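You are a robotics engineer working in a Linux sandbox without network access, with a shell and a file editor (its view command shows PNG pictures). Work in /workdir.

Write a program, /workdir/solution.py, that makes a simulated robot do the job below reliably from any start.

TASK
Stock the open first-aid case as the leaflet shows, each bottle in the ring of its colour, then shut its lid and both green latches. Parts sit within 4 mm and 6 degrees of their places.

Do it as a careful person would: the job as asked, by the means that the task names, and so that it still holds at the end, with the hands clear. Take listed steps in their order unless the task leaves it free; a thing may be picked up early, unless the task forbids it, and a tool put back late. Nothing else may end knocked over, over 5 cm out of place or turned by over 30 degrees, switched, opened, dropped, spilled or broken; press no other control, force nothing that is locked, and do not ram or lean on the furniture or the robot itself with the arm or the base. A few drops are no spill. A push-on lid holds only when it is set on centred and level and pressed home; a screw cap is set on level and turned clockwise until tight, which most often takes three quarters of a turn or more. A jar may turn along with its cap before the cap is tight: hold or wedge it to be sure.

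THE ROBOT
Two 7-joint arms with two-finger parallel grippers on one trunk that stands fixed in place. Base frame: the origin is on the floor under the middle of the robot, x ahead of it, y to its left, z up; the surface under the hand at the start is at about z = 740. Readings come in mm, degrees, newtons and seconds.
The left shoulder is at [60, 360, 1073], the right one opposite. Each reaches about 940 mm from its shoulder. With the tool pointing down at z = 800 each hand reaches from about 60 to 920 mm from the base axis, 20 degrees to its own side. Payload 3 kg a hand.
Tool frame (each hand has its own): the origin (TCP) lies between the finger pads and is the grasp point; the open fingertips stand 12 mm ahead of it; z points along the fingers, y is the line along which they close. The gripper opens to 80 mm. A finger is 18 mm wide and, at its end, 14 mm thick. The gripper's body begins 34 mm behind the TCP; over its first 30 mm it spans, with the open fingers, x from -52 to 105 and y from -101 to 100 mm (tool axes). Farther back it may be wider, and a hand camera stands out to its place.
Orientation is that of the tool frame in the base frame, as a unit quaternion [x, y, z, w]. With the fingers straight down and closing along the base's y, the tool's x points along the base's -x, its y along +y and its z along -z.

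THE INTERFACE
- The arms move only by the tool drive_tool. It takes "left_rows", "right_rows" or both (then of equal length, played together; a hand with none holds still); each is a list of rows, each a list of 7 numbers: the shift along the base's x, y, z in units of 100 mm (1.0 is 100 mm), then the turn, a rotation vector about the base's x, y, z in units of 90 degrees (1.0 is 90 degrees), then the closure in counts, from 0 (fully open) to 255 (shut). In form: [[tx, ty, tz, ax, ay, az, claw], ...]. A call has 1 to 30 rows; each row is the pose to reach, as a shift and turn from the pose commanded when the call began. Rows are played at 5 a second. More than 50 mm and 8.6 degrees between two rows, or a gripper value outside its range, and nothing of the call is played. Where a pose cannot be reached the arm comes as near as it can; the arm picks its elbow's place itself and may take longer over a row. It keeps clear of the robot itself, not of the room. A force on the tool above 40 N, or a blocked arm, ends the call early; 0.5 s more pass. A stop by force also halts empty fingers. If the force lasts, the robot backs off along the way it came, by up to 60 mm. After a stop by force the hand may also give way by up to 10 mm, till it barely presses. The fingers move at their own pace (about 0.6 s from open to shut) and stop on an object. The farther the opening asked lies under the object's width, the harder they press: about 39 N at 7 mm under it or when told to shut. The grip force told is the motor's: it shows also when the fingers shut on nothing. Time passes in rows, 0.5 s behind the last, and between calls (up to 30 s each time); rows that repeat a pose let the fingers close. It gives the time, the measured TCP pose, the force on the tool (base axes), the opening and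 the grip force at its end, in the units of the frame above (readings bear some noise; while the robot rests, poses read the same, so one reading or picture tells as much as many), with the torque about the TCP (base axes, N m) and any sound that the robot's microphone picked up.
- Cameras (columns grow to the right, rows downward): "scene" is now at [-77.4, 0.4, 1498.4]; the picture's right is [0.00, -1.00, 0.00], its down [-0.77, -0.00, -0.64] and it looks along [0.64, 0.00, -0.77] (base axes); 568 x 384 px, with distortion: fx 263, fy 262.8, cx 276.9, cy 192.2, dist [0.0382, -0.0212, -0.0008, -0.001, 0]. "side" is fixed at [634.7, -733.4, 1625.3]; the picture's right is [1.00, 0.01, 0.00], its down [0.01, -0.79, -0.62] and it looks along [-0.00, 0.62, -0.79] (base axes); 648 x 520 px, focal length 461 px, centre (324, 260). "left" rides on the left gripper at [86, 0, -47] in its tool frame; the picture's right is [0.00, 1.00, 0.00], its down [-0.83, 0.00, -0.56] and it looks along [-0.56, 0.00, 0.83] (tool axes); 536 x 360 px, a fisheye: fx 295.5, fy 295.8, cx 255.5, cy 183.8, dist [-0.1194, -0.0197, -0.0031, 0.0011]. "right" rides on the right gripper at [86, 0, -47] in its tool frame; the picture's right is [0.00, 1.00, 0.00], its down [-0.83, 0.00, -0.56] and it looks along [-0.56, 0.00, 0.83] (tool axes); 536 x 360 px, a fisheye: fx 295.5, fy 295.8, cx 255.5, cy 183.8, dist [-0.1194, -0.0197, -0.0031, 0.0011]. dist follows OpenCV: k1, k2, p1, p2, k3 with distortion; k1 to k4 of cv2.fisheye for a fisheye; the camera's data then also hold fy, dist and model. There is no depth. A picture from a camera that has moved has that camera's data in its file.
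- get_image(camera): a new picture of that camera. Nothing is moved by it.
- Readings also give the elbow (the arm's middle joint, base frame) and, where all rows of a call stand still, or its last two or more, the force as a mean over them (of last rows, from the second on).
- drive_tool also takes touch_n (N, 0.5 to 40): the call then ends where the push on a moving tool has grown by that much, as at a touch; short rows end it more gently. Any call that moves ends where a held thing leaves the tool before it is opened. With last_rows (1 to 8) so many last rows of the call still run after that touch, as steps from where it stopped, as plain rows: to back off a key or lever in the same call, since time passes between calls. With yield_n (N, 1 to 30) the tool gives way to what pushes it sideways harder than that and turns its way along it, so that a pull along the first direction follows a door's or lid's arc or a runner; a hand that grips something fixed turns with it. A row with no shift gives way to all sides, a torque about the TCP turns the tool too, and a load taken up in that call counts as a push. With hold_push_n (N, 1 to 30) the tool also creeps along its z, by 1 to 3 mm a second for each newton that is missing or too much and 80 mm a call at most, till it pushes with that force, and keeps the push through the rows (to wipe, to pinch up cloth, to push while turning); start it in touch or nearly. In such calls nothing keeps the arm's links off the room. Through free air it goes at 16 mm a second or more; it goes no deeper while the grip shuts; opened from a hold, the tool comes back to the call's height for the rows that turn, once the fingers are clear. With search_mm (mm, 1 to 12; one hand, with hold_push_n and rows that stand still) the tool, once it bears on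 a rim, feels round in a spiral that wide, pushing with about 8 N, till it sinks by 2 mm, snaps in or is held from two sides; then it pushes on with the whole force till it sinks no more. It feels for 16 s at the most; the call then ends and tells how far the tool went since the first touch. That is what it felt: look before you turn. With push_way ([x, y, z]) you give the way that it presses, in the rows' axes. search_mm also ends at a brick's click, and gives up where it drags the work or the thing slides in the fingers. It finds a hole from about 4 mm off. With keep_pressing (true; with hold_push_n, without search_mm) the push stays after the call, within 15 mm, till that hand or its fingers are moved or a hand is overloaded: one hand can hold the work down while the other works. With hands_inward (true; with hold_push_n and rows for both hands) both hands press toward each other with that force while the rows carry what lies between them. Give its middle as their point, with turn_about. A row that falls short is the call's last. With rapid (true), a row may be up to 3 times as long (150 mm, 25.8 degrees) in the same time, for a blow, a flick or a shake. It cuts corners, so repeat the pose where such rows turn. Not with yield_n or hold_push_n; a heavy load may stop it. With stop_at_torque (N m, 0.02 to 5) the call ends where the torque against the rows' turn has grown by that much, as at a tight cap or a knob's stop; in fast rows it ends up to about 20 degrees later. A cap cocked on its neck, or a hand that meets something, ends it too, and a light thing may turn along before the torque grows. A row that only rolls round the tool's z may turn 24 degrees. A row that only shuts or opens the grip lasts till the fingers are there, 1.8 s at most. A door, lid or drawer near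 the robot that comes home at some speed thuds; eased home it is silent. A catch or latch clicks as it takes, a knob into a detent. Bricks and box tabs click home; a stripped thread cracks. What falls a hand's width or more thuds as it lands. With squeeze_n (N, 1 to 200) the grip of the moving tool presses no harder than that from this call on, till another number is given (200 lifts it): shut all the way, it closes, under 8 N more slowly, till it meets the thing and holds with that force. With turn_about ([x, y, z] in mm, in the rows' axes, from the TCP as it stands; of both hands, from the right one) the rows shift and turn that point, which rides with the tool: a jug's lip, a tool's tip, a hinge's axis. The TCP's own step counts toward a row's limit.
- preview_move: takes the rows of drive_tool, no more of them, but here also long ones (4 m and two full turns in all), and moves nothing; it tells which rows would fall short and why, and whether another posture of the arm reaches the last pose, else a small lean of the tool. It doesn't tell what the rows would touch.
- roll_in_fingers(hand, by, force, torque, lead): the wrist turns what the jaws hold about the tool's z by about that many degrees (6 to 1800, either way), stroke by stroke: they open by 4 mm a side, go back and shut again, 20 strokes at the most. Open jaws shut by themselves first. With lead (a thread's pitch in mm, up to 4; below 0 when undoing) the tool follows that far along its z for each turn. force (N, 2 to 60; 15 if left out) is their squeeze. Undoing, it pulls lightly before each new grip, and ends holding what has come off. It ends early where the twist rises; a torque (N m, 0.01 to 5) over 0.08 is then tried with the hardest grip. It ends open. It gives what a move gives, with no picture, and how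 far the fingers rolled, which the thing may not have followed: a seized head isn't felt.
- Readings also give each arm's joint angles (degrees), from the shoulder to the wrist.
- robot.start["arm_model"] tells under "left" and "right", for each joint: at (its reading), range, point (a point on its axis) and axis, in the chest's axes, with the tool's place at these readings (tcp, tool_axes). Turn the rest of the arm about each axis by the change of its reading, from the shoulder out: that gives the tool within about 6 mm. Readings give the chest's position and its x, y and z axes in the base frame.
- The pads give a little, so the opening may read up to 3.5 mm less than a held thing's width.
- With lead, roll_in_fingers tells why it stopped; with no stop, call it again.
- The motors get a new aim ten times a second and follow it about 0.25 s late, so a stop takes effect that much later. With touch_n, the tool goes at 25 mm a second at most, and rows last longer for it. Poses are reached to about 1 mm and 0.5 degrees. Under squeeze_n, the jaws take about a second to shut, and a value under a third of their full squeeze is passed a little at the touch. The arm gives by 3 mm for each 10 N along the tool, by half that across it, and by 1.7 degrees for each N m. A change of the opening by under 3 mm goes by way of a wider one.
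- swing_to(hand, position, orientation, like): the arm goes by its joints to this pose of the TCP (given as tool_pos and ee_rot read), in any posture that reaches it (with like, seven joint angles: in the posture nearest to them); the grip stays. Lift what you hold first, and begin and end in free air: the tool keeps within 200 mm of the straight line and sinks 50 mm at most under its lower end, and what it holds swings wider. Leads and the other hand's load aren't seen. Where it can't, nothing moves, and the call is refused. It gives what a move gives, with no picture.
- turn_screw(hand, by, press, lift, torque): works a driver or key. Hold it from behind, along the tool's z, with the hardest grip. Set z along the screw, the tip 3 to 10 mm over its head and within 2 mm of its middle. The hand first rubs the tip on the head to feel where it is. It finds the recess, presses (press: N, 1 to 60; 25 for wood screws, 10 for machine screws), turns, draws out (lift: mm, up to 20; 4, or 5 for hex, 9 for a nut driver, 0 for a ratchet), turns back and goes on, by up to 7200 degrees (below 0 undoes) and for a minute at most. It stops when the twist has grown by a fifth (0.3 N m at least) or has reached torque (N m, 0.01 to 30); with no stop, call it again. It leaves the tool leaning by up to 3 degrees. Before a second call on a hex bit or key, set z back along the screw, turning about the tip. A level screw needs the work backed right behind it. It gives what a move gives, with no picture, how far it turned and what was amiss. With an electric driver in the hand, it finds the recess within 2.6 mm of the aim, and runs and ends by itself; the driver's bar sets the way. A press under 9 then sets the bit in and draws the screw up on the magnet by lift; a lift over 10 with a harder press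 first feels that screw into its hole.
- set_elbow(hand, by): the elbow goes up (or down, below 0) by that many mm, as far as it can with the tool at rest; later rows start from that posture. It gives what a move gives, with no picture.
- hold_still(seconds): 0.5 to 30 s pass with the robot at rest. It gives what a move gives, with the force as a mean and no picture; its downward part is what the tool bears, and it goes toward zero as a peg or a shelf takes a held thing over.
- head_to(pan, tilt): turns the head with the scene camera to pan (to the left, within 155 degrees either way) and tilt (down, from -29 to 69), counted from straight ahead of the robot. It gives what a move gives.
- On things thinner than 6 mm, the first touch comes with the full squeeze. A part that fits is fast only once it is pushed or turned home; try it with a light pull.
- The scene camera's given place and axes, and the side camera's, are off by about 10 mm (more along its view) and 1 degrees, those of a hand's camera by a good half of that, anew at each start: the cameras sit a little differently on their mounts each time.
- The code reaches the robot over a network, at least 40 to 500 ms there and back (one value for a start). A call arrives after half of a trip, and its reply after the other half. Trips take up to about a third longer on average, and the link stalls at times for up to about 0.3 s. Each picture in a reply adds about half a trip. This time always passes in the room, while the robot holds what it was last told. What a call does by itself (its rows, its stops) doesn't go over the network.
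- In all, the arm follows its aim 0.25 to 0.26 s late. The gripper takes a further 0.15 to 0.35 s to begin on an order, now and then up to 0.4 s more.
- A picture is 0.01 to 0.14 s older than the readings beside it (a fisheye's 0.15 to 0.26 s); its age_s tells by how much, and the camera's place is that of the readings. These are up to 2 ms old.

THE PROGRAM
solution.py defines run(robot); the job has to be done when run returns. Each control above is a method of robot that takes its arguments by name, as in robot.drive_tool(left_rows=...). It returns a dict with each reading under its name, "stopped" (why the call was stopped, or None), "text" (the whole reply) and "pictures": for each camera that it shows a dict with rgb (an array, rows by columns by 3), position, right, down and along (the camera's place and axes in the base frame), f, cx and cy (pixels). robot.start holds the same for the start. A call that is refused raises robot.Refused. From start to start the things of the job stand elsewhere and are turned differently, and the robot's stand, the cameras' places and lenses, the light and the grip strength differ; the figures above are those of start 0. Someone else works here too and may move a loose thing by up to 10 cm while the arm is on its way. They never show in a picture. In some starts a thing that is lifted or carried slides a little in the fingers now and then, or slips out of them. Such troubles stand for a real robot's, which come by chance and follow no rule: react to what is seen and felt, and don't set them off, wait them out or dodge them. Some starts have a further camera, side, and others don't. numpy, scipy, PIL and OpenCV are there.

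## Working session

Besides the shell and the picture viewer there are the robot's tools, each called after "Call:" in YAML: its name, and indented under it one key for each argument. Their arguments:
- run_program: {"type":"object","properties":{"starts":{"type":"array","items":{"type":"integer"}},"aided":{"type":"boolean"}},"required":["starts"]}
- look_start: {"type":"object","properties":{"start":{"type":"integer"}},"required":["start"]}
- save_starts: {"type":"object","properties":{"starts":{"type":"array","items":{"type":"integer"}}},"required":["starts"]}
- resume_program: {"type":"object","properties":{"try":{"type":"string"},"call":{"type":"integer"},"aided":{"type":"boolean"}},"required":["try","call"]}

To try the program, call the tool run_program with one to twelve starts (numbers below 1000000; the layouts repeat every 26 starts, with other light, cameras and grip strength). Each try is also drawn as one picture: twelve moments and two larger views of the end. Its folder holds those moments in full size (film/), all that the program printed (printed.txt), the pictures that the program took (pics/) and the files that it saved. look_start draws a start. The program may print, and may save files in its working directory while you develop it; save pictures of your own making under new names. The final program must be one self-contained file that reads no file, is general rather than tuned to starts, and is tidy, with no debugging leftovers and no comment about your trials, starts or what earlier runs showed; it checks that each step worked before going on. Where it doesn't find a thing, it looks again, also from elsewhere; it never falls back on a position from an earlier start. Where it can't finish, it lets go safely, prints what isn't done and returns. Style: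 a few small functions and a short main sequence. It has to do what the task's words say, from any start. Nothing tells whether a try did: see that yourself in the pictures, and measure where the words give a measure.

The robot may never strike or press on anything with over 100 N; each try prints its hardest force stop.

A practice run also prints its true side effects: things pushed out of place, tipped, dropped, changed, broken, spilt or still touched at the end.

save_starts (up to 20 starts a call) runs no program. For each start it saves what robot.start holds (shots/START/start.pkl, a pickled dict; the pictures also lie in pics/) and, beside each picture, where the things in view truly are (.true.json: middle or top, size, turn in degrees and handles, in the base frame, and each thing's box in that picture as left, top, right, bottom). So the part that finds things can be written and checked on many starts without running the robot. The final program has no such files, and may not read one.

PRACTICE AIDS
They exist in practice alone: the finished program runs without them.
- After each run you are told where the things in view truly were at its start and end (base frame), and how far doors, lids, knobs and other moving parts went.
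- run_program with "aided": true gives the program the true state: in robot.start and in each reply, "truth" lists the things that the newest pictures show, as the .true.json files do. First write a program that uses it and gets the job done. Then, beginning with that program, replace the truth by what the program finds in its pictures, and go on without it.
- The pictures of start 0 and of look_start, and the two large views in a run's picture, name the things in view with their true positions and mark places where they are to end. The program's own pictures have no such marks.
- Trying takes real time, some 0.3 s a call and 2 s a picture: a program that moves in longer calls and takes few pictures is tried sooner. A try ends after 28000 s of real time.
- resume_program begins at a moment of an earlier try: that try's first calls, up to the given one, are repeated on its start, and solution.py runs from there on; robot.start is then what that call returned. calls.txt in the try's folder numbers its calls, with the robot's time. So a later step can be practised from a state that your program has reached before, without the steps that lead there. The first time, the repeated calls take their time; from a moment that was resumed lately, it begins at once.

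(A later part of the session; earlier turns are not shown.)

```bash
cd /workdir && cat src/k_stock.py src/m_main.py src/i_way.py
```

```text
# ---------------------------------------------------------------- stocking the case

def seek_case(world):
    """Finds the case again, with what is in it, from new sides each time."""
    case, aside = world.case, (0, 35, -35)[world.case.searches % 3]
    views = [view for arm in world.arms if not arm.held for view in looks_at(world, arm, [
        (case.middle, (yaw + aside) * arm.mirror, 68, 500) for yaw in (-40, 25, 90)])]
    case.searches += 1
    if views:
        last, colours, found = case.pose, ColourMap(views, case.middle[:2] + [[-330], [330]]), []
        for case.pose in [last, *colours.guesses(world.kit_shape(), np.eye(4), yaw_of(last) + np.arange(-48, 49, 4), world.on_table, 3)]:
            found.append((rating(case, views, world.solids(case), FLAT * 2), case.pose))
        score, pose = max(found, key=lambda guess: guess[0])
        case.pose, case.lost = (pose, False) if score > 0.2 else (last, True)
        log("seek", case, views, score, step_to(last, pose))


def sights_round(world, arm, point):
    """Four sights of a point from as many sides, where nothing of the case hides it; other ones each time."""
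    toward = np.degrees(np.arctan2(*(point - arm.chain.shoulder)[1::-1])) + arm.chance.uniform(-25, 25)
    sights = [(point, toward + yaw, dip, 330) for yaw, dip in zip(range(-110, 111, 10), cycle((55, 66, 78)))]
    eyes = [(arm.looking(*sight) @ arm.mount)[:3, 3] for sight in sights]
    sights = [sight for sight, eye in zip(sights, eyes)
              if not any(part.hides(eye, point[None] + UP * 20)[0] for part in (world.case, world.lid))] or sights
    return [sights[index] for index in np.unique(np.linspace(0, len(sights) - 1, 4).astype(int))]


def look_round(world, item, point):
    """Seeks an item, if it is lost, in pictures taken from all round a point."""
    centre = np.r_[point[:2], TABLE + 25]
    arm = world.arms_for(centre)[0]
    views = item.lost and looks_at(world, arm, sights_round(world, arm, centre))
    if views:
        if world.in_case(centre, 40):
            spot(world, world.case, views)
        locate(world, item, views, centre)


def sweep(world, items):
    """Seeks lost items all over the table, from new sides each time; then closer where their colours show, and in the case."""
    aside = (40, -40, 0)[items[0].searches % 3]
    views = [view for arm in world.arms for view in looks_at(world, arm, table_sights(arm, aside))]
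    colours = ColourMap(views, WORKTOP, [world.case, world.lid])
    if world.rack.offset is None:
        find_rack(world, colours, 0.25)
    find_items(world, colours, [item for item in items if item.lost], False, 0.15)
    log("sweep", items[0], views, [item.name for item in items if item.lost])
    for item in [item for item in items if item.lost]:
        for place in glimpses(world, item, views)[item.searches % 3:][:1] + [world.case.middle]:
            look_round(world, item, place)


def seek(world, items):
    """Looks for lost items: first where they last were, then everywhere else."""
    for item in [item for item in items if item.offset is not None]:
        look_round(world, item, item.middle)
    if any(item.lost for item in items):
        sweep(world, items)
    for item in items:
        item.searches = (item.searches + 1) * item.lost


def fetch(world, items, choice):
    """Picks up the first of some items that there is a way to by a choice of grips. Tells whether there was one."""
    for bound, rank, item in product((HOPELESS,) if choice is any_grips else (18, 45), (0, 1), items):
        arm = world.arms_for(item.middle)[rank]
        space = world.space(arm, item)
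        plan = plan_fetch(space, item, *choice(space, item), choice is direct_grips, bound)
        if plan:
            log("plan", item, [], arm.side, choice.__name__[:-6], plan[1].cost, plan[0].pose[:3, 3])
            park(world, arm.other)
            pick_up(world, arm, item, *plan)
            return True
    return False


def make_way(world, suits, fixed=()):
    """Slides the case to a stand that suits, or sets aside a thing that keeps it from that."""
    plan = suits and plan_way(world, suits, fixed)
    if plan:
        in_the_way, goal, arm, approach = plan
        log("way", world.case, [], [item.name for item in in_the_way], step_to(world.case.pose, goal))
        if not in_the_way:
            park(world, arm.other)
            slide_case(world, goal, arm, approach)
        elif fetch(world, in_the_way, proper_grips):
            own = moved(inv(world.case.pose), np.vstack([world.case.skin, world.lid.skin])[::20])
            set_aside(world, world.carrier(), [moved(pose, own) for pose in slide_path(world.case.pose, goal)])
    return bool(plan)


def near_seat(item):
    """Whether an item is a pack that only needs to be drawn onto its seat."""
    return item.shape in PACKS and item.base is item.host and item.tilt < 4 and item.offset[2, 3] < 7 and item.miss()[0] < 25


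def shove_steps(world, item):
    """The steps by which an item that lies flat may be drawn: onto its seat, into the middle of the case, or nearer the robot."""
    upright = abs(item.pose[2, :3]) > 0.99
    if item.round or item.shoves > 5 or item.skin[:, 2].min() > TABLE + 7 or not upright.any() or item.shape.size[~upright].min() < 25:
        return []
    if near_seat(item):
        return [min((step_to(item.pose, item.host.pose @ item.seat @ twin) for twin in item.twins), key=norm) * [1, 1, 0, 0, 0, 1]]
    if item.base:
        steps = [-world.case.pose[:3, 0] * np.clip(moved(inv(world.case.pose), item.middle)[0], -40, 40)]
    else:
        inward = unit((world.arms_for(item.middle)[0].chain.shoulder - item.middle) * [1, 1, 0])
        steps = [unit((world.case.middle - item.middle) * [1, 1, 0]) * 45] + [moved(turn(z=yaw), inward) * 45 for yaw in (0, 35, -35)]
    tree, body = world.space(world.arms[0], item).tree, item.skin[item.skin[:, 2] > item.skin[:, 2].min() + 2.5]
    return [np.r_[step, 0, 0, 0] for step in steps if norm(step) > 10 and tree.query(body + step)[0].min() > (0 if item.base else 6)][:2]


def shove(world, items):
    """Draws the first of some items that can be to a better place. Tells whether there was one."""
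    return any(drag(world, arm, item, step) for item in items for step in shove_steps(world, item) for arm in world.arms_for(item.middle))


def review(world):
    """Looks into the case from above with both hands, and measures it and the items in sight anew."""
    views = [view for arm in world.arms for view in looks_at(world, arm, [
        (world.case.middle, yaw_of(world.case.pose) + 90 + 35 * arm.mirror, 78, 350)])]
    world.case.lost = not spot(world, world.case, views)
    if world.case.lost:
        raise Trouble("the case is not where it was")
    for item in world.items:
        if item.seated and any(in_sight(world, item, view) for view in views):
            guess = copy(item)
            score, guess.pose = fit_level(world, item, views)
            log("review", item, views, score, guess.miss())
            if score < 0.2 or guess.miss()[0] > (3.2 if near_seat(item) else 6):
                item.pose, item.seated, item.lost = guess.pose, False, score < 0.2 or not near_seat(item)


def deliver(world, arm, waiting):
    """Puts the held item in if its turn has come and the grip suits. Else it is set aside for a better grip,
    or changes hands if it cannot be stood up."""
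    item = arm.held
    if item.doubted:
        park(world, arm.other)
        show_load(world, arm)
    park(world, arm.other)
    approach = item in waiting and item.tries < 2 and plan_place(world.space(arm), item, item.grip, item.host.pose, item.berths)
    handover = not approach and not stances(item, item.grip) and plan_handover(world, arm)
    if approach:
        put_in(world, arm, approach)
    elif handover:
        hand_over(world, arm, *handover)
    else:
        set_aside(world, arm, for_other=item in waiting and not can_place(world, arm, item))


def get_at(world, items):
    """Does the simplest thing that brings one of some items nearer to its seat. Tells whether there was any."""
    return (shove(world, filter(near_seat, items)) or fetch(world, items, direct_grips)
            or make_way(world, seat_test(world, items), items) or fetch(world, items, proper_grips)
            or fetch(world, [item for item in items if item.tilt > 10], any_grips) or shove(world, items)
            or make_way(world, access_test(world, items) or top_test(world, items), items) or fetch(world, items, any_grips))


def advance(world, waiting):
    """Takes one step toward stocking some waiting items. What lies astray in the case comes first."""
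    lost, found = [item for item in world.items if item.lost], [item for item in waiting if not item.lost]
    astray = [item for item in found if item.base]
    if world.carrier():
        deliver(world, world.carrier(), waiting)
    elif any(item.searches == 0 for item in lost):
        seek(world, lost)
    elif not (get_at(world, astray) or get_at(world, [item for item in found if item not in astray])):
        for item in found:
            item.lost = True
        seek(world, lost + found)
        if not any(item.seated for item in waiting):
            raise Trouble(f"the {waiting[0].name} cannot be found or got at")


# ---------------------------------------------------------------- the job

def regroup(world):
    """After trouble: notes what has left the fingers, lifts the hands a little and looks round."""
    for arm in world.arms:
        if arm.held and not holds(arm, arm.held.width):
            arm.held.put_on(None)
            arm.held.lost, arm.held = True, None
        elif arm.held:
            arm.held.doubted = True
        if arm.pose[2, 3] < TABLE + 200:
            ways = lifts(world.space(arm), arm.posture)
            arm.drive(arm.chain.tool(ways[1][1][-1]) if ways[1:] else shift(z=25) @ arm.pose, pace=5, touch_n=10)
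            watch_table(world, arm.look())


def undone(world):
    """What is still to do, in words."""
    return ([f"placing the {item.name}" for item in world.items if not item.seated]
            + ["shutting the lid"] * (world.lid_angle > 2)
            + [f"shutting the {('left', 'right')[index]} latch" for index in world.open_latches()])


def take_step(world):
    """Does the next thing: stocking in the leaflet's order, then the lid, then the latches."""
    waiting = next(filter(None, ([item for item in step if not item.seated] for step in world.steps)), None)
    if world.case.lost:
        seek_case(world)
    elif waiting:
        advance(world, waiting)
        upcoming = next((item for item in world.items if not item.seated), None)
        if upcoming not in waiting and upcoming in (world.tray, None):
            review(world)
        if upcoming is None:
            look_at_case(world)
    else:
        if world.lid_angle <= 2:
            shut_latch(world, min(world.open_latches(), key=lambda index: world.pressed[index]))
        elif can_shut(world) or not make_way(world, lambda: can_shut(world)):
            lower_lid(world)
        look_at_case(world)


def work(world):
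    """Takes step after step till all is done, or too many have brought nothing."""
    fewest, idle = np.inf, 0
    while undone(world) and idle < 24:
        fewest, idle = (len(undone(world)), 0) if len(undone(world)) < fewest else (fewest, idle + 1)
        try:
            take_step(world)
        except Trouble as trouble:
            log("TROUBLE", world.case, [], str(trouble))
            idle += 1
            regroup(world)


def withdraw(world):
    """Sets down what is still held, and takes both hands away."""
    for arm in sorted(world.arms, key=lambda arm: bool(arm.held)):
        if arm.held:
            set_aside(world, arm)
        park(world, arm)


def run(robot):
    world = World(robot)
    log("world", world, [])
    try:
        take_stock(world, meet_the_case(world))
        log("stock", world.case, [], [item.name for item in world.items if item.lost], world.lid_angle)
        work(world)
        withdraw(world)
    except Trouble as trouble:
        print("Stopped:", trouble)
    print("Not done: " + ", ".join(undone(world)) if undone(world) else "The case is stocked and latched.")


# ---------------------------------------------------------------- making way

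WALL_GRIPS = pitched([(0, shift(-38, -81.85, 81) @ twin @ downward()) for twin in TWO_WAYS], 3)[:10]
WALL_OPENING = 12


def slide_path(start, end):
    step = step_to(start, end)
    return [nudged(start, step * share) for share in spread(0, 1, 1 / (norm(step * [1, 1, 0, 0, 0, 4]) / 15 + 1))]


def case_stands(world, fixed):
    """The poses that the case can be slid to, nearest first, each with the loose items that are in the way.
    Those with none come first."""
    start, kit = world.case.pose, world.kit()
    own = cKDTree(moved(inv(start), np.vstack([world.case.skin, world.lid.skin])))
    loose = [item for item in world.solids(*kit, *fixed) if isinstance(item, Item)]
    groups = [np.vstack([world.furniture] + [part.skin[::5] for part in world.solids(*kit, *loose)])] + [item.skin[::5] for item in loose]
    points, firsts = np.vstack(groups), np.cumsum([0] + [len(group) for group in groups[:-1]])

    def gaps(pose):
        return np.minimum.reduceat(own.query(moved(inv(pose), points), distance_upper_bound=25)[0], firsts)

    least, crowded = np.minimum(gaps(start) - 1, 15), []
    steps = [np.array([x, y, 0, 0, 0, yaw]) for x, y, yaw in product(range(-320, 161, 40), range(-200, 201, 40), range(-60, 61, 20))]
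    for step in sorted(steps, key=lambda step: norm(step * [1, 1, 0, 0, 0, 4]))[1:]:
        pose = nudged(start, step)
        handy = max(norm((pose[:3, 3] - arm.chain.shoulder)[:2]) for arm in world.arms) < 770
        if handy and world.on_table(moved(pose, CASE.rims[:, :3]), 20).all() and gaps(pose)[0] > 15:
            hit = np.any([gaps(between) < least for between in slide_path(start, pose)], axis=0)
            if not hit.any():
                yield pose, []
            elif not hit[0]:
                crowded.append((pose, [item for item, is_hit in zip(loose, hit[1:]) if is_hit]))
    yield from sorted(crowded, key=lambda stand: sum(norm(item.shape.size) for item in stand[1]))


def plan_slide(world, arm, goal):
    """The approach to the case's front wall by which an arm can slide it to a pose."""
    path = slide_path(world.case.pose, goal)[:-1:3] + [goal]
    spaces = []
    for pose in path + [goal]:
        with world.supposing(pose):
            spaces.append(world.space(arm).with_hand(WALL_OPENING))
    grips = [(cost, shift(z=2 * world.tray.seated) @ grip) for cost, grip, *_ in WALL_GRIPS]
    return plan_stroke(spaces, [(cost, [pose @ grip for pose in path + [shift(z=90) @ goal]], grip) for cost, grip in grips])


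def access_test(world, items):
    """A test of whether the case, where it stands, lets an arm get at one of some items; None if it never would."""
    def has_access():
        spaces = {arm: Space(arm, np.vstack([part.skin[::2] for part in kit])) for arm in world.arms}
        return any(spaces[arm].with_hand(opening).room(pick.postures[::-3], 12) >= 12 for arm, opening, pick in picks)

    kit, picks = world.kit(), []
    for item, arm in product([item for item in items if item not in kit], world.arms):
        space = world.space(arm, item, *kit)
        grips, takes = (any_grips if item.tilt > 10 else direct_grips)(space, item)
        plans = ((arm, pick_opening(grip.width, grip.snug), plan_pick(space, item, grip, takes, 30 + grips[0].cost - grip.cost))
                 for grip in grips)
        picks += islice((plan for plan in plans if plan[2]), 6)
    return has_access if picks else None


def can_place(world, arm, item):
    space = world.space(arm, item)
    return any(plan_place(space, item, grip, item.host.pose, item.berths) for grip in item.grips)


def seat_test(world, items):
    """A test of whether an arm gets to the seat of one of some items; None if one already does."""
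    def has_access():
        return any(can_place(world, arm, item) for item, arm in product(items, world.arms))

    return has_access if items and not has_access() else None


def top_test(world, items):
    """A test of whether an arm gets past the lid to touch one of some items in the case; None if one already does."""
    def has_access():
        points = np.vstack([part.skin[::2] for part in world.kit()])
        spaces = [Space(arm, points).with_hand(0) for arm in world.arms]
        poses = [shift(*item.middle[:2], item.skin[:, 2].max() + 17) @ twin @ downward() for item, twin in product(items, ROUND)]
        return any(space.link_room(posture[None])[0] > 12 for space, pose in product(spaces, poses)
                   if space.hand_room(pose) > 4 for _, posture in best_postures(space, pose))

    items = [item for item in items if item.base]
    return has_access if items and not has_access() else None


def plan_way(world, suits, fixed):
    """Seeks a stand for the case that suits, without disturbing some fixed items. Gives the items that are
    in the way, the stand, and the arm and approach for sliding it there; or None."""
    deadline = time.process_time() + 100
    for pose, in_the_way in case_stands(world, fixed):
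        with world.supposing(pose):
            suitable = suits()
        for arm in world.arms_for(world.case.middle) * suitable:
            approach = plan_slide(world, arm, pose)
            if approach:
                return in_the_way, pose, arm, approach
        if time.process_time() > deadline:
            break
    return None
```

```bash
cd /workdir && cat src/h_world.py
```

```text
# ---------------------------------------------------------------- knowing where things are

HINGE, LATCH_PIVOT = shift(0, 90, 75), shift(0, -180.7, 17.8)
WALL_GAP = 16
TABLE_LOOKS = [(450, -360, 0, 85), (800, -360, 0, 68), (830, -70, 20, 57), (640, -400, -80, 75)]


class World:
    """Both arms, and all that has been seen on the table."""

    def __init__(self, robot):
        self.arms = left, right = Arm(robot, "left"), Arm(robot, "right")
        left.other, right.other = right, left
        self.case, self.rack = Part("case", CASE), Part("rack", RACK)
        self.lid = Part("lid", LID, base=self.case)
        self.latches = [Part("latch", LATCH, base=self.lid) for _ in SIDES]
        self.steps = leaflet_steps(self.case)
        self.items = sum(self.steps, [])
        self.tray = self.items[-1].host
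        self.furniture = np.zeros((0, 3))
        self.worktop = WORKTOP
        self.lid_angle, self.latch_angles, self.pressed = np.inf, [np.inf, np.inf], [False, False]

    def set_lid(self, lid_angle, latch_angles):
        self.lid_angle, self.latch_angles = float(lid_angle), list(latch_angles)
        self.lid.offset = HINGE @ turn(x=-lid_angle)
        for latch, side, latch_angle in zip(self.latches, SIDES, latch_angles):
            latch.offset = shift(80 * side) @ LATCH_PIVOT @ turn(x=-latch_angle)

    def open_latches(self):
        """The latches that have not been pressed home, or that the pictures show standing off."""
        return [index for index in (0, 1) if not self.pressed[index] or self.latch_angles[index] > 10]

    def solids(self, *but):
        """The parts that hide what is behind them."""
        parts = [self.case, self.rack, *self.latches, *[item for item in self.items if not item.lost]]
        return [part for part in parts if part.offset is not None and part not in but]

    def stand_in(self, part):
        """A copy of a part to fit to pictures, and the parts that may hide it. The rims of the case and of the
        tray in it are so close and alike that both count as one."""
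        guess, whole = copy(part), part is self.case is self.tray.base and self.tray.miss()[0] < 4
        guess.shape = CASE_WITH_TRAY if whole else part.shape
        return guess, self.solids(part, *[self.tray][:int(whole)])

    def kit(self):
        """The case and all that moves along with it."""
        return [self.case, self.lid, *self.latches, *[item for item in self.items if isinstance(item.base, Part)]]

    def kit_shape(self):
        """How the case and all that moves along with it look from above."""
        shape, inward, kit = copy(CASE), inv(self.case.pose), self.kit()
        skin = np.vstack([part.skin for part in kit])
        bare = ~np.any([part.hides(self.case.middle + UP * 600, skin) for part in kit if part is not self.lid], axis=0)
        shape.skin = moved(inward, skin)[bare]
        shape.normals = np.vstack([part.shape.normals @ (inward @ part.pose)[:3, :3].T for part in kit])[bare]
        shape.colours = np.concatenate([part.shape.colours for part in kit])[bare]
        return shape

    @contextmanager
    def supposing(self, pose, lid_angle=None):
        """For planning as if the case stood at another pose, or its lid at another angle."""
        actual, self.case.pose = (self.case.pose, self.lid_angle), pose
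        self.set_lid(self.lid_angle if lid_angle is None else lid_angle, self.latch_angles)
        try:
            yield
        finally:
            self.case.pose = actual[0]
            self.set_lid(actual[1], self.latch_angles)

    def space(self, arm, *but):
        parts = self.solids(arm.held, *but) + [self.lid] * (self.lid.offset is not None and self.lid not in but)
        return Space(arm, np.vstack([self.furniture] + [part.skin for part in parts]))

    def on_table(self, spots, margin=0):
        return ((spots[..., :2] > self.worktop[0] + margin) & (spots[..., :2] < self.worktop[1] - margin)).all(-1)

    def in_case(self, point, margin=0):
        return bool((abs(moved(inv(self.case.pose), point)[:2]) < np.add((138, 83), margin)).all())

    def carrier(self):
        """The arm that holds something, if one does."""
        return next((arm for arm in self.arms if arm.held), None)

    def arms_for(self, point):
        return sorted(self.arms, key=lambda arm: norm(arm.chain.shoulder - point))


def park(world, arm):
    if abs(arm.posture - arm.parked).max() > 10:
        travel(world.space(arm), arm.parked)


def looks_at(world, arm, sights):
    """Pictures from those of some sights that the arm can get to; each is a point, a yaw, a dip and a distance."""
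    views = []
    park(world, arm.other)
    if arm.claw and not arm.held:
        arm.jaws(80)
    leeway = list(product((0, 25, -25), (0, 70, 150), (0, 12, 24)))
    if len(world.furniture):
        leeway += product((0, 25, -25, 50, -50, 90, -90), (0, -80), (0, -12, -22))
    for target, yaw, dip, distance in sights:
        poses = [arm.looking(np.array(target), yaw + aside, dip - flatter, distance + back) for aside, back, flatter in leeway]
        try:
            go_to(world.space(arm), poses)
            views.append(arm.look())
        except Trouble:
            continue
    return views


def rating(part, views, others, freedom=FLAT, axes=np.eye(3)):
    """Fits a part to the pictures, and tells how well its edges and colours agree with them."""
    return refine(part, views, others, freedom, axes) * agreement(part, views, others)


def greenness(views, points):
    """How green the pictures are at each row of points."""
    total, count = 0, 1e-6
    for view in views:
        pixels = view.project(points)
        red, green, blue = np.moveaxis(sample(view.rgb, pixels) / view.arm.white + 0.04, -1, 0)
        seen = sample(view.open, pixels)
        total, count = total + (np.clip(np.log(green / np.maximum(red, blue)), 0, 0.3) * seen).sum(-1), count + seen.sum(-1)
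    return total / count / 0.3


def find_lid(world, views):
    """Reads the angles of the lid and its latches off their green, and tells how much of it there was."""
    lids, flaps = np.arange(0, 125.0), np.arange(0, 125.0, 3)
    flap = np.array(list(product((-18, 0, 18), [0], spread(-38, -2, 6))))
    flap = np.array([[moved(shift(80 * side) @ LATCH_PIVOT @ turn(x=-by), flap) for by in flaps] for side in SIDES])
    poses = [world.case.pose @ HINGE @ turn(x=-by) for by in lids]
    rims = greenness(views, np.array([moved(pose, LID_RIM.rims[::3, :3]) for pose in poses]))
    latches = greenness(views, np.array([moved(pose, flap) for pose in poses]))
    scores = 2 * rims + latches.max(2).mean(1)
    world.set_lid(lids[scores.argmax()], [np.median(flaps[(row >= row.max() * 0.97) & (abs(flaps - flaps[row.argmax()]) < 25)])
                                          if row.max() > 0.25 else min(last, 65)
                                          for row, last in zip(latches[scores.argmax()], world.latch_angles)])
    return scores.max()


def find_case(world, views):
    """Finds the case anywhere on the table. Its lid tells its back from its front."""
    case, found = world.case, []
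    for case.pose in ColourMap(views, WORKTOP).guesses(CASE, np.eye(4), np.arange(0, 180, 4), lambda spots: world.on_table(spots, 100), 12):
        share = refine(case, views, [], FLAT * 2.5)
        for case.pose in [case.pose @ twin for twin in TWO_WAYS]:
            found.append((share * find_lid(world, views), case.pose))
    score, case.pose = max(found, key=lambda guess: guess[0])
    find_lid(world, views)
    return score


def case_sights(world, arm):
    return [(world.case.middle, yaw * arm.mirror, dip, 400) for yaw, dip in ((-70, 80), (10, 62), (100, 70))]


def meet_the_case(world):
    """Finds the case, and calibrates the hands' cameras on it. Gives the pictures taken."""
    views = []
    for arm in world.arms:
        arm.move(shift(z=max(TABLE + 440 - arm.pose[2, 3], 0)) @ arm.pose)
    for x, yaw, enough in ((540, 55, 0.3), (600, 0, 0.25), (450, 100, 0.15)):
        for arm in world.arms:
            views += looks_at(world, arm, [((x, 30, TABLE), yaw * arm.mirror, 64, 590)])
            own = [view for view in views if view.arm is arm]
            arm.white = usual_colour(own, table_grid([(300, -500), (900, 500)], cell=15), []) * WHITE_OVER_WOOD
            find_pads(own)
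        if find_case(world, views) > enough:
            break
    else:
        raise Trouble("the case is nowhere to be seen")
    for arm in world.arms[::-1]:
        views += looks_at(world, arm, case_sights(world, arm) + table_sights(arm))
        own = [view for view in views if view.arm is arm]
        floor = moved(world.case.pose, table_grid([(-110, -55), (110, 55)], 4 - TABLE, 8))
        arm.white = usual_colour(own, floor, [world.case, world.lid])
        find_pads(own)
    refine(world.case, views, [], FLAT * 1.5)
    if calibrate(views, [world.case], (8, 6, 5, 4, 3, 3, 2, 2, 1.5, 1.5)) < 0.35:
        raise Trouble("the cameras could not be calibrated")
    find_lid(world, views)
    world.case.lost = False
    return views


def table_sights(arm, aside=0):
    return [((x, y * arm.mirror, TABLE), (yaw + aside) * arm.mirror, dip, 420 / np.sin(np.radians(dip)))
            for x, y, yaw, dip in TABLE_LOOKS]


def tried(world, views, shape, pose, freedom, axes):
    """The rating of a shape near a guessed pose, and the pose that fits best there."""
    part, others = Part("guess", shape, pose), [world.case, *world.latches]
    return rating(part, nearest_views(views, part.middle, others + [world.lid]), others, freedom, axes), part.pose


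def candidates(world, colours, shape, lies, is_round):
    """The ratings and poses of the places where a shape may lie, best first."""
    found = []
    for lie in lies:
        yaws = np.zeros(1) if is_round and abs(lie[2, 2]) > 0.5 else np.arange(0, 360, 6)
        freedom = FLAT * np.r_[0.8 + abs(lie[:2, :3]) @ shape.size / 70, 1, 1, 1, 1.2 if len(yaws) > 1 else 0.001]
        found += [tried(world, colours.views, shape, pose, freedom, (pose @ inv(lie))[:3, :3])
                  for pose in colours.guesses(shape, lie, yaws, world.on_table, 6)]
    return sorted(found, key=lambda guess: -guess[0])


def is_taken(world, item, pose):
    """Whether something other than its hosts is known to be where an item would be."""
    points = moved(pose, item.shape.skin[::7])
    return any((part.shape.distance(moved(inv(part.pose), points)) < (-1 if part in (item.host, world.case) else 3)).mean() > 0.3
               for part in world.solids(item))


def find_items(world, colours, items, upright, enough):
    """Seeks lost items in a colour map, large ones first. One that is seen for the first time is no longer taken for furniture."""
    for item in sorted(items, key=lambda item: -norm(item.shape.size)):
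        for score, pose in candidates(world, colours, item.shape, item.lies[:1 if upright else None], item.round):
            if score > enough and not is_taken(world, item, pose) and not world.in_case(pose[:3, 3]):
                if item.offset is None:
                    gaps = cKDTree(moved(pose, item.shape.skin)[:, :2]).query(world.furniture[:, :2])[0]
                    world.furniture = world.furniture[gaps > 20]
                item.base, item.pose, item.lost = None, pose, False
                break


def glimpses(world, item, views):
    """The places on the table where the pictures show an item's colours and nothing known explains them, likeliest first."""
    found, heaps = [], cKDTree(world.furniture[:, :2])
    for centre in table_grid(world.worktop + [[120], [-60]], 25, 270).reshape(-1, 3):
        hunt = Hunt(nearest_views(views, centre, [world.case, world.lid], 3), item.shape, world.solids(item))
        found += [(hunt.gain(pose), moved(pose, item.shape.middle))
                  for pose in hunt.guesses(shift(*centre), (90, 90, 10, 120, 120, 120), np.eye(3), 1)]
    return [place for _, place in sorted(found, key=lambda guess: -guess[0]) if world.on_table(place) and heaps.query(place[:2])[0] > 10]


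def levelled(world, item, pose):
    """The pose next to another in which an item lies level, and whether that rests it on the table or the case's floor."""
    ups = [*np.eye(3), *-np.eye(3)] + [unit(pose[2, :3] * [1, 1, 0])] * item.round
    up = pose[:3, :3] @ max(ups, key=lambda up: up @ pose[2, :3])
    part = Part("guess", item.shape, pose)
    part.nudge(np.r_[0, 0, 0, unit(np.cross(up, UP)) * angle(up, UP)])
    gap = part.skin[:, 2].min() - TABLE - 4 * world.in_case(part.middle)
    return (shift(z=-gap) @ part.pose, True) if gap < 8 else (part.pose, False)


def locate(world, item, views, centre):
    """Seeks a lost item near a point: where it was, at its seat, on the table, and wherever else it may have fallen.
    What only one picture shows counts less."""
    def fit(pose, freedom, bonus):
        part = Part("guess", item.shape, pose)
        score = track(part, views, others, freedom) * agreement(part, views, others) ** 0.5
        witnesses = sum(len(view.edges(part, others)[0]) > 0.2 * len(part.shape.rims) for view in views)
        return score * bonus * (1 if witnesses > 1 else 0.6) * (not is_taken(world, item, part.pose)), part.pose

    others, colours = world.solids(item), ColourMap(views, centre[:2] + [[-200], [200]], [world.case])
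    fits = [fit(pose, FLAT, 1.25) for _, pose in candidates(world, colours, item.shape, item.lies, item.round)[:3]
            if not world.in_case(pose[:3, 3])]
    fits += [fit(item.pose, FLAT / 3, 1.25), fit(item.host.pose @ item.seat, FLAT / 3, 1.25 * world.in_case(centre, 60))]
    if max(score for score, _ in fits) < 0.7:
        for pose in Hunt(views, item.shape, others).guesses(shift(*centre + UP * 25), (80, 80, 35, 120, 120, 120), np.eye(3), 8):
            fits.append(fit(fit(pose, LOOSE * 1.5, 1)[1], LOOSE, 1))
            pose, grounded = levelled(world, item, fits[-1][1])
            fits.append(fit(pose, FLAT + [0, 0, 4 * (not grounded), 0, 0, 0], 1.12))
    score, pose = max(fits, key=lambda fit: fit[0])
    if score > 0.4 - 0.04 * min(item.searches, 2):
        item.base, item.lost = None, False
        item.pose = max((pose @ twin for twin in item.twins), key=lambda pose: pose[2, 2].round(3))
        if world.in_case(item.middle):
            item.put_on(item.host if item.miss()[0] < 40 else world.case)
        item.check_seat()
    log("seek", item, views, item.lost, score, moved(pose, item.shape.middle) - centre, item.tilt, item.seated)


def find_rack(world, colours, enough):
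    """Finds the rack with its dividers, taking care not to mistake one of them for the other."""
    _, pose = candidates(world, colours, FULL_RACK, ONE_WAY, False)[0]
    score, pose = max((tried(world, colours.views, FULL_RACK, pose @ shift(x, y) @ twin, FLAT * [3, 1, 1, 1, 1, 1], pose[:3, :3])
                       for x, y, twin in product((0, 25, -25), (0, 50, -50), TWO_WAYS)), key=lambda guess: guess[0])
    if score > enough:
        world.rack.pose = pose
        for divider, side in zip(world.items, SIDES):
            divider.pose, divider.lost = pose @ shift(0, 25 * side, 6), False


def blobs(mask, width):
    """A mask without what is narrower than a width."""
    return cv2.morphologyEx(mask.astype(np.uint8), cv2.MORPH_OPEN, np.ones((int(width / CELL) | 1,) * 2))


def map_worktop(world, colours):
    wood = table_grid(WORKTOP)[blobs(colours.layer("wood", 0) > 0.25, 40) > 0, :2]
    world.worktop = np.array([wood.min(0), wood.max(0)])


def map_furniture(world, colours):
    """Takes the table's far and left ends for walls, and all else on it that is neither wood nor known for heaps."""
    spots, (far, left) = table_grid(WORKTOP), world.worktop[1] + WALL_GAP
    heights = spread(TABLE, TABLE + 800, 16)
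    walls = [*product([far], spread(WORKTOP[0, 1], left, 16), heights[:30]), *product(spread(0, far, 16), [left], heights)]
    known = cKDTree(np.vstack([part.skin for part in world.solids() + [world.lid]])[:, :2])
    unknown = known.query(spots[..., :2], distance_upper_bound=16)[0] > 15
    strange = 1 - blobs(1 - blobs((colours.layer("wood", 0) < 0.1) & unknown & (spots[..., 0] > 320), 24), 50)
    tops = np.clip((distance_transform_edt(strange, (CELL, CELL * 5)) - CELL) * 1.75, 46, 280)
    heaps = (spots + tops[..., None] * UP)[::2, ::2][strange[::2, ::2] > 0]
    heaps = heaps[(heaps[:, :2] < world.worktop[1] - 8).all(1)]
    world.furniture = np.vstack([walls, heaps, heaps - UP * 15, heaps - UP * 30])


def take_stock(world, views):
    """Finds everything on the table."""
    colours = ColourMap(views, WORKTOP, [world.case, world.lid])
    map_worktop(world, colours)
    find_rack(world, colours, 0.2)
    find_items(world, colours, world.items[2:], True, 0.15)
    map_furniture(world, colours)
```

```bash
cd /workdir && cat src/d_arm.py && sed -n 1,140p src/b_parts.py
```

```text
# ---------------------------------------------------------------- moving an arm

CAMERA = shift(85.8, 0, -47.25) @ turn(y=-34.21) @ turn(z=90)
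LINK_BALLS = np.array([                       # link, centre, radius; for the right arm
    (2, 0, 0, -200, 62), (2, 0, 0, -90, 62), (3, 0, 0, 55, 64), (3, 0, 0, -55, 64), (3, -82, 90, 0, 62),
    (4, 0, 0, -235, 58), (4, 0, 25, -180, 56), (4, 0, 70, -135, 46), (4, 0, 88, -88, 42),
    (4, 0, 85, -42, 48), (4, 0, 72, 0, 56), (5, 0, 0, -17, 53), (5, 0, 0, 17, 53), (5, 45, 0, 0, 52),
    (5, 88, 38, 0, 52), (6, 0, 0, 15, 48), (6, 0, 0, 70, 54)], float)
HAND_BALLS = [(7, 0, 62, -70, 62), (7, 0, -62, -70, 62), (7, 0, 0, -40, 68), (7, 90, 0, -62, 36)]
FOOT_BALLS = [(0, 0, 0, height, 75) for height in (0, -100, -200)]
HAND_BOXES = np.array([                       # x, y and z ranges in the tool frame
    (-20, 20, -102, 102, -62, -34), (-26, 26, -104, 104, -118, -62), (-34, 34, -90, 90, -148, -108),
    (-52, -20, -17, 17, -82, -43), (20, 80, -6, 6, -100, -66)], float)
CAMERA_BOX = np.array((74, 112, -14, 14, -84, -47), float)
FINGER_BOXES = np.array([(-9, 9, 0, 14, -6, 12), (-9.5, 9.5, 4, 17.5, -11, -6), (-10, 10, 4, 22, -17, -11),
                         (-11, 11, 4, 26.5, -34, -17)])
MAST = np.array(list(product((-200, -170, -140), (-40, -20, 0, 20, 40), range(740, 1500, 20))))
AMPLE = 25.0
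FELL_SHORT = "the arm fell short"


def box_distance(boxes, points):
    """The least distance between any of the boxes and any of the points; negative inside."""
    low, high, points = boxes.T[0::2, :, None], boxes.T[1::2, :, None], np.ascontiguousarray(points.T)
    points = points.compress(((points > low.min(1) - 28) & (points < high.max(1) + 28)).all(0), axis=1)[:, None]
    beyond = np.maximum(low - points, points - high)
    return (norm(np.maximum(beyond, 0), axis=0) + np.minimum(beyond.max(0), 0)).min(initial=np.inf)


def finger_boxes(opening):
    one = FINGER_BOXES + np.array([0, 0, 1, 1, 0, 0]) * opening / 2
    return np.r_[one, one[:, [0, 1, 3, 2, 4, 5]] * [1, 1, -1, -1, 1, 1]]


def lowest(boxes, pose):
    """The height of the lowest corner of some boxes at a pose."""
    return np.minimum(boxes[:, 0::2] * pose[2, :3], boxes[:, 1::2] * pose[2, :3]).sum(1).min() + pose[2, 3]


@cache
def hand_shape(opening):
    boxes = np.r_[HAND_BOXES, finger_boxes(opening), [CAMERA_BOX]].reshape(-1, 3, 2)
    return Shape(*[block("plain", x.mean(), y.mean(), z, np.ptp(x) / 2, np.ptp(y) / 2) for x, y, z in boxes], spacing=10)


class Space:
    """The obstacles around one arm, as points. Room is the clearance, less a margin for the coarser parts.
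    Only so many ways are tried in one space."""

    def __init__(self, arm, points):
        self.arm, self.points = arm, np.asfortranarray(np.r_[points, MAST])
        self.tree = cKDTree(self.points, balanced_tree=False)
        self.fingers = finger_boxes(arm.width)
        self.load = moved(arm.held.offset, arm.held.shape.skin[::3]) if arm.held else ()
        self.body = np.r_[HAND_BOXES, [CAMERA_BOX + np.repeat(arm.mount[:3, 3] - CAMERA[:3, 3], 2)]]
        self.others, self.other_radii = arm.other.balls(arm.other.parked)
        self.patience = repeat(True, 2500)

    def beside(self, posture):
        """The same with the other arm in a posture, rather than parked."""
        space = copy(self)
        space.others = self.arm.other.balls(posture)[0]
        return space

    def with_hand(self, opening, load=()):
        space = copy(self)
        space.fingers, space.load = finger_boxes(opening), load
        return space

    def clears(self, points, by=2):
        """Whether the hand keeps off some points in its own frame."""
        return box_distance(self.fingers, points) > by and box_distance(self.body, points) > by

    def load_room(self, pose):
        if not len(self.load):
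            return AMPLE
        points = moved(pose, self.load)
        return min(self.tree.query(points, distance_upper_bound=AMPLE + 5)[0].min(), points[:, 2].min() - TABLE) - 4

    def hand_room(self, pose):
        near = moved(inv(pose), self.points[(abs(self.points - moved(pose, (10, 0, -60))) < 160).all(1)])
        room = min(AMPLE, self.load_room(pose))
        for boxes, margin in ((self.fingers, 0), (self.body, 2)):
            room = min(room, box_distance(boxes, near) - margin, (lowest(boxes, pose) - TABLE - margin) * 2)
        return room

    def link_room(self, postures):
        centres, radii = self.arm.balls(postures)
        links = len(LINK_BALLS)
        gaps = self.tree.query(centres[:, :links], distance_upper_bound=100)[0]
        gaps = (np.minimum(gaps, centres[:, :links, 2] - TABLE) - radii[:links]).min(1)
        apart = norm(centres[:, :, None] - self.others[0], axis=3) - radii[:, None] - self.other_radii
        return np.minimum(np.minimum(gaps - 6, apart.min((1, 2)) / 2 - 5), AMPLE)

    def room(self, postures, enough=0.0):
        """The least room along a path; the search ends early once it is under enough."""
        room = self.link_room(postures).min()
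        for pose in self.arm.chain.frames(postures)[:, -1]:
            if room < enough:
                break
            room = min(room, self.hand_room(pose))
        return room


class Arm:
    """One arm with its gripper and camera."""

    def __init__(self, robot, side):
        self.robot, self.side, self.other = robot, side, None
        self.chain = Chain(robot.start, side)
        self.mirror, self.shunned, self.chance = self.chain.signs[0], [], np.random.default_rng(0)
        self.parked = min(self.chain.postures(shift(330, -380 * self.mirror, 1230) @ downward()), key=self.awkwardness)
        self.mount, self.white = CAMERA, None
        self.claw, self.held, self.clicks = 0.0, None, 0
        self.read(robot.start)
        self.aim = self.pose

    def read(self, reply):
        self.posture = np.array(reply[self.side + "_joint angles"], float)
        self.pose = shift(*reply[self.side + "_tool_pos"])
        self.pose[:3, :3] = Rotation.from_quat(reply[self.side + "_ee_rot"]).as_matrix()
        self.width = reply[self.side + "_gripper_width"]

    def note(self, reply):
        """Takes over a reply's readings and tells why the call was stopped, if it was."""
        self.read(reply)
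        self.other.read(reply)
        self.clicks += "click" in str(reply.get("heard"))
        return reply["stopped"]

    def balls(self, postures):
        """Spheres that cover the arm: their centres for each posture, and their radii."""
        balls = np.r_[LINK_BALLS, HAND_BALLS, FOOT_BALLS]
        balls[balls[:, 0] == 4, 2] *= self.mirror
        frames = self.chain.frames(postures)[:, balls[:, 0].astype(int)]
        return np.einsum("nbij,bj->nbi", frames[..., :3, :3], balls[:, 1:4]) + frames[..., :3, 3], balls[:, 4]

    def awkwardness(self, postures):
        """Grows with a low elbow, a folded wrist, a stretched arm, joints near their ends, and where the robot has balked."""
        postures = np.atleast_2d(postures)
        first, _, third, elbow, twist, nod, _ = postures.T
        return ((abs(first) + abs(third)) / 60 + abs(twist) / 45 + np.maximum(20 - self.chain.slack(postures), 0) / 4
                + np.maximum(50 - elbow, 0) / 6 + np.maximum(nod - 125, 0) / 5 + np.maximum(abs(twist) - 100, 0) / 6
                + np.maximum(20 - from_fork(postures), 0) / 2 + sum(15 * (abs(postures - shunned).max(1) < 20) for shunned in self.shunned))

    def drive(self, *goals, pace=30.0, rest=0, **options):
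        """Moves the tool in straight lines through poses, by pace mm a row. Tells why it stopped early."""
        poses, last = [], self.aim
        for goal in goals:
            step = step_to(last, goal)
            count = int(max(norm(step[:3]) / pace, norm(step[3:]) / min(7, pace * 0.6))) + 1
            poses += [nudged(last, step * share) for share in np.arange(1, count + 1) / count]
            last = goal
        poses += [last] * rest
        for first in range(0, len(poses), 30):
            batch = poses[first:first + 30]
            rows = [(step_to(self.aim, pose) / np.repeat([100, 90], 3)).tolist() + [self.claw] for pose in batch]
            stopped = self.note(self.robot.drive_tool(**{self.side + "_rows": rows}, **options))
            if stopped or norm(step_to(self.pose, batch[-1])) > 8:
                self.aim = nearest_on([self.aim] + batch, self.pose) if "row's line" in str(stopped) else self.pose
                return stopped or FELL_SHORT
            self.aim = batch[-1]
        return None

    def move(self, *goals, **options):
        """Like drive, for a way that should be free."""
        stopped = self.drive(*goals, **options)
        if stopped:
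            raise (Balked if stopped is FELL_SHORT else Trouble)(f"a move was stopped: {stopped}")

    def jaws(self, opening, squeeze=200):
        self.claw = float(np.clip(255 * (1 - opening / 80), 0, 255))
        self.drive(rest=4, squeeze_n=squeeze)

    def swing(self, posture, insist):
        """Goes to a posture by the joints. Where the robot refuses that, insisting takes the tool the same way by rows."""
        pose = self.chain.tool(posture)
        try:
            stopped = self.note(self.robot.swing_to(
                hand=self.side, position=pose[:3, 3].tolist(), like=posture.tolist(),
                orientation=Rotation.from_matrix(pose[:3, :3]).as_quat().tolist()))
        except self.robot.Refused as refusal:
            log("refused", Part(self.side, None), [], self.posture, posture, str(refusal))
            if not insist:
                raise Balked(str(refusal)) from refusal
            self.move(*self.chain.frames(np.linspace(self.posture, posture, 12)[1:])[:, -1], pace=15)
            return
        self.aim = self.pose if stopped else pose
        if stopped:
            raise Trouble(f"a swing was stopped: {stopped}")

    def weigh(self):
        """The force and the torque on the resting tool."""
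        replies = [self.robot.hold_still(seconds=0.5) for _ in range(3)]
        self.note(replies[-1])
        return np.mean([(reply[self.side + "_mean force"], reply[self.side + "_ft_torque"]) for reply in replies], axis=0)

    def look(self):
        self.note(self.robot.hold_still(seconds=0.5))
        view = View(self.robot.get_image(camera=self.side)["pictures"][self.side], self)
        self.pose = view.tool
        return view

    def looking(self, target, yaw, dip, distance):
        """The tool pose from which the camera looks at a point, toward yaw and down by dip."""
        pose = downward(yaw, 55.8 - dip)
        pose[:3, 3] = target - moved(pose @ self.mount, (0, 0, distance))
        return pose


# ---------------------------------------------------------------- the parts

def block(colour, x, y, heights, half_x, half_y, corner=0.0, wall=0.0):
    """An upright prism with a rounded rectangle as its outline, hollow if it has a wall."""
    return colour, (x, y, *heights, half_x, half_y, corner, wall)


def disc(colour, x, y, heights, radius, wall=0.0):
    return block(colour, x, y, heights, radius, radius, radius, wall)


def outline(half_x, half_y, corner, spacing):
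    """Evenly spaced points round a rounded rectangle, and the outward normals there."""
    corner, points, normals = max(corner, 0), [], []
    centres = np.array([(1, 1), (-1, 1), (-1, -1), (1, -1), (1, 1)]) * [half_x - corner, half_y - corner]
    for quarter in range(4):
        for bend, length in ((1, corner * np.pi / 2), (0, norm(centres[quarter + 1] - centres[quarter]))):
            count = max(int(length / spacing + 0.9), 2 * (length > 2))
            shares = (np.arange(count) + 0.5) / max(count, 1)
            heading = (quarter + shares ** bend) * np.pi / 2
            normals.append(np.c_[np.cos(heading), np.sin(heading)])
            points.append(centres[quarter] + corner * normals[-1]
                          + np.outer(shares * (1 - bend), centres[quarter + 1] - centres[quarter]))
    return np.vstack(points), np.vstack(normals)


def spread(low, high, spacing):
    return np.linspace(low, high, int(np.ceil((high - low) / spacing)) + 1)


def at_heights(points, directions, heights):
    """Rows of a point and a direction, repeated at each height."""
    directions = np.broadcast_to(directions, (len(points), 3))
    return np.vstack([np.c_[points, np.full(len(points), height), directions] for height in heights])


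class Shape:
    """A rigid body made of upright prisms, with points on its skin and on its edges."""

    def __init__(self, *pieces, spacing=4.0):
        self.pieces = np.array([piece for _, piece in pieces], float)
        skins, rims, colours, self.flanks = [], [], [], []
        for colour, (x, y, low, high, half_x, half_y, corner, wall) in pieces:
            for inset, way in ((0, 1), (wall, -1))[:1 + (wall > 0)]:
                points, out = outline(half_x - inset, half_y - inset, corner - inset, spacing)
                points, out = points + (x, y), np.c_[out * way, np.zeros(len(out))]
                skins.append(at_heights(points, out, spread(low, high, spacing)))
                rims.append(at_heights(points, np.cross(out, UP), (low, high)))
            for inset in np.arange(1, wall or min(half_x, half_y), spacing):
                points = outline(half_x - inset, half_y - inset, corner - inset, spacing)[0] + (x, y)
                skins += [at_heights(points, UP, [high]), at_heights(points, -UP, [low])]
            colours += [colour] * (sum(map(len, skins)) - len(colours))
            if high - low > 9:
                self.flanks.append((outline(half_x, half_y, corner, 0.5)[0] + (x, y), spread(low + 2, high - 2, spacing)))
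        skin, normals = np.hsplit(np.vstack(skins), 2)
        bare = self.distance(skin + normals * 0.1) > 0
        self.skin, self.normals, self.colours = skin[bare], normals[bare], np.array(colours)[bare]
        rims = np.vstack(rims)
        self.rims = np.delete(rims, cKDTree(rims[:, :3]).query_pairs(0.45, output_type="ndarray")[:, 0], axis=0)
        self.middle = (self.skin.min(0) + self.skin.max(0)) / 2
        self.size = np.ptp(self.skin, axis=0)

    def distance(self, points):
        """How far points are from the shape; negative inside."""
        x, y, low, high, half_x, half_y, corner, wall = self.pieces.T
        beyond = np.array([abs(points[:, :1] - x) - half_x, abs(points[:, 1:2] - y) - half_y]) + corner
        flat = norm(np.maximum(beyond, 0), axis=0) + np.minimum(beyond.max(0), 0) - corner
        beyond = np.array([np.where(wall > 0, np.maximum(flat, -flat - wall), flat),
                           np.maximum(low - points[:, 2:], points[:, 2:] - high)])
        return (norm(np.maximum(beyond, 0), axis=0) + np.minimum(beyond.max(0), 0)).min(1)

    def edges(self, eye):
        """Points on the rims and on the outlines seen from the eye, and the directions of the edges there."""
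        rows = [self.rims]
        for points, heights in self.flanks:
            bearings = (points - eye[:2]) @ [1, 1j]
            bearings = np.angle(bearings / bearings.mean())
            rows.append(at_heights(points[[bearings.argmin(), bearings.argmax()]], UP, heights))
        return np.hsplit(np.vstack(rows), 2)

    def hides(self, eye, points):
        """Which of the points the shape hides from the eye."""
        hidden, rays, radius = np.zeros(len(points), bool), unit(points - eye) + 1e-9, norm(self.size) / 2
        near = norm(np.cross(rays, self.middle - eye), axis=1) < radius
        if near.any():
            rays, depths = rays[near].T[..., None], norm(points[near] - eye, axis=1)[:, None]
            x, y, low, high, half_x, half_y, corner, wall = self.pieces.T
            flat = np.hypot(rays[0], rays[1])
            closest = ((x - eye[0]) * rays[0] + (y - eye[1]) * rays[1]) / flat
            aside = (x - eye[0]) ** 2 + (y - eye[1]) ** 2 - closest ** 2
            middles = np.array([(x - eye[0]) / rays[0], (y - eye[1]) / rays[1], closest / flat])
            spans = []
            for inset in (0.05, wall - 0.05):
                chord = np.sqrt(np.maximum((np.hypot(half_x - corner, half_y - corner) + corner - inset) ** 2 - aside, 0))
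                halves = np.array([(half_x - inset) / abs(rays[0]), (half_y - inset) / abs(rays[1]), chord / flat])
                spans += [(middles - halves).max(0), (middles + halves).min(0)]
            levels = (low - eye[2]) / rays[2], (high - eye[2]) / rays[2]
            enter = np.maximum(np.maximum(spans[0], np.minimum(*levels)), 0)
            enter = np.where((wall > 0) & (enter > spans[2]) & (enter < spans[3]), spans[3], enter)
            hidden[near] = (np.minimum(np.minimum(spans[1], np.maximum(*levels)), depths - 0.5) > enter).any(1)
        return hidden


def bottle_shape(colour, radius, height):
    shape = Shape(disc(colour, 0, 0, (2.2, height - 34), radius), disc("white", 0, 0, (height - 20, height), 13),
                  disc(colour, 0, 0, (0, height - 26), radius / 2 + 5.5))
    shape.rims = shape.rims[abs(shape.rims[:, 2] - height + 30) > 5]
    return shape


def roll_shape(colour):
    return Shape(disc(colour, 0, 0, (0.3, 24.3), 18, 3), disc("plain", 0, 0, (0.2, 24.4), 15, 1.7),
                 *[disc("white", 0, 0, ends, 15, 1.7) for ends in ((0, 0.2), (24.4, 24.6))], spacing=3)


SIDES = (-1, 1)
RINGS = {"brown": (-26.7, -26, 20), "blue": (26.7, 26, 20), "yellow": (21.3, -51, 25.1), "white": (-21.3, 51, 25.1)}
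CASE_PIECES = (
    block("white", 0, 0, (0, 75), 138.5, 83.25, 10, 2.8), block("white", 0, 0, (0, 4), 136.5, 81.25, 8),
    *[block("white", x + 3.5 * side, 78 * end, (4, top), 1.5, 3) for x, top in ((-52, 45), (34, 70))
      for side in SIDES for end in SIDES],
    *[block("white", x, 78 * end, (4, 48), 2.5, 3) for x in (-123.5, 16.5) for end in SIDES],
    *[block("white", 80 * side, -85.5, (64, 73), 20, 2.8) for side in SIDES],
    *[block("white", 80 * side, 88, (70, 79), 17.5, 5.5) for side in SIDES])
LID = Shape(block("plain", 0, -90, (0, 59), 138.5, 83.25, 10, 2), block("plain", 0, -90, (57, 59), 138.5, 83.25, 10),
            block("green", 0, -90, (59, 83), 46, 4), spacing=6)
LID_RIM = Shape(block("green", 0, -90, (0, 1.5), 138.5, 83.25, 10, 2))
LATCH = Shape(block("green", 0, 0, (-40, 3), 22.5, 2), block("green", 0, 3.5, (-34, -31), 22.5, 3))
CARRIER = Shape(block("mint", 0, 0, (0, 4), 47, 79, 6), disc("mint", 0, 0, (4, 88), 7),
                *[disc(colour, x, y, (4, 23), radius, 2.75) for colour, (x, y, radius) in RINGS.items()])
TRAY_PIECES = (
    block("mint", 0, 0, (4, 21), 81, 79, 7, 1.8), block("mint", 0, 0, (0, 4), 79.5, 77.5, 6),
    disc("mint", 14, 0, (4, 63), 7), disc("mint", 53, 0, (4, 16), 22.5, 2.6),
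    *[disc("mint", 53, 50 * end, (4, 46), 12.5) for end in SIDES],
    *[block("mint", x + 16.2 * side, 0, (4, 16), 1.2, 40) for x in (-56, -16) for side in SIDES],
    *[block("mint", x, 65.5 * end, (4, 16), 10, 1.2) for x in (-56, -16) for end in SIDES])
TRAY_X, TRAY_Z = -53.5, 48
CASE, TRAY = Shape(*CASE_PIECES), Shape(*TRAY_PIECES)
CASE_WITH_TRAY = Shape(*CASE_PIECES, *[block(colour, x + TRAY_X, y, (low + TRAY_Z, high + TRAY_Z), *rest)
                                       for colour, (x, y, low, high, *rest) in TRAY_PIECES])
```

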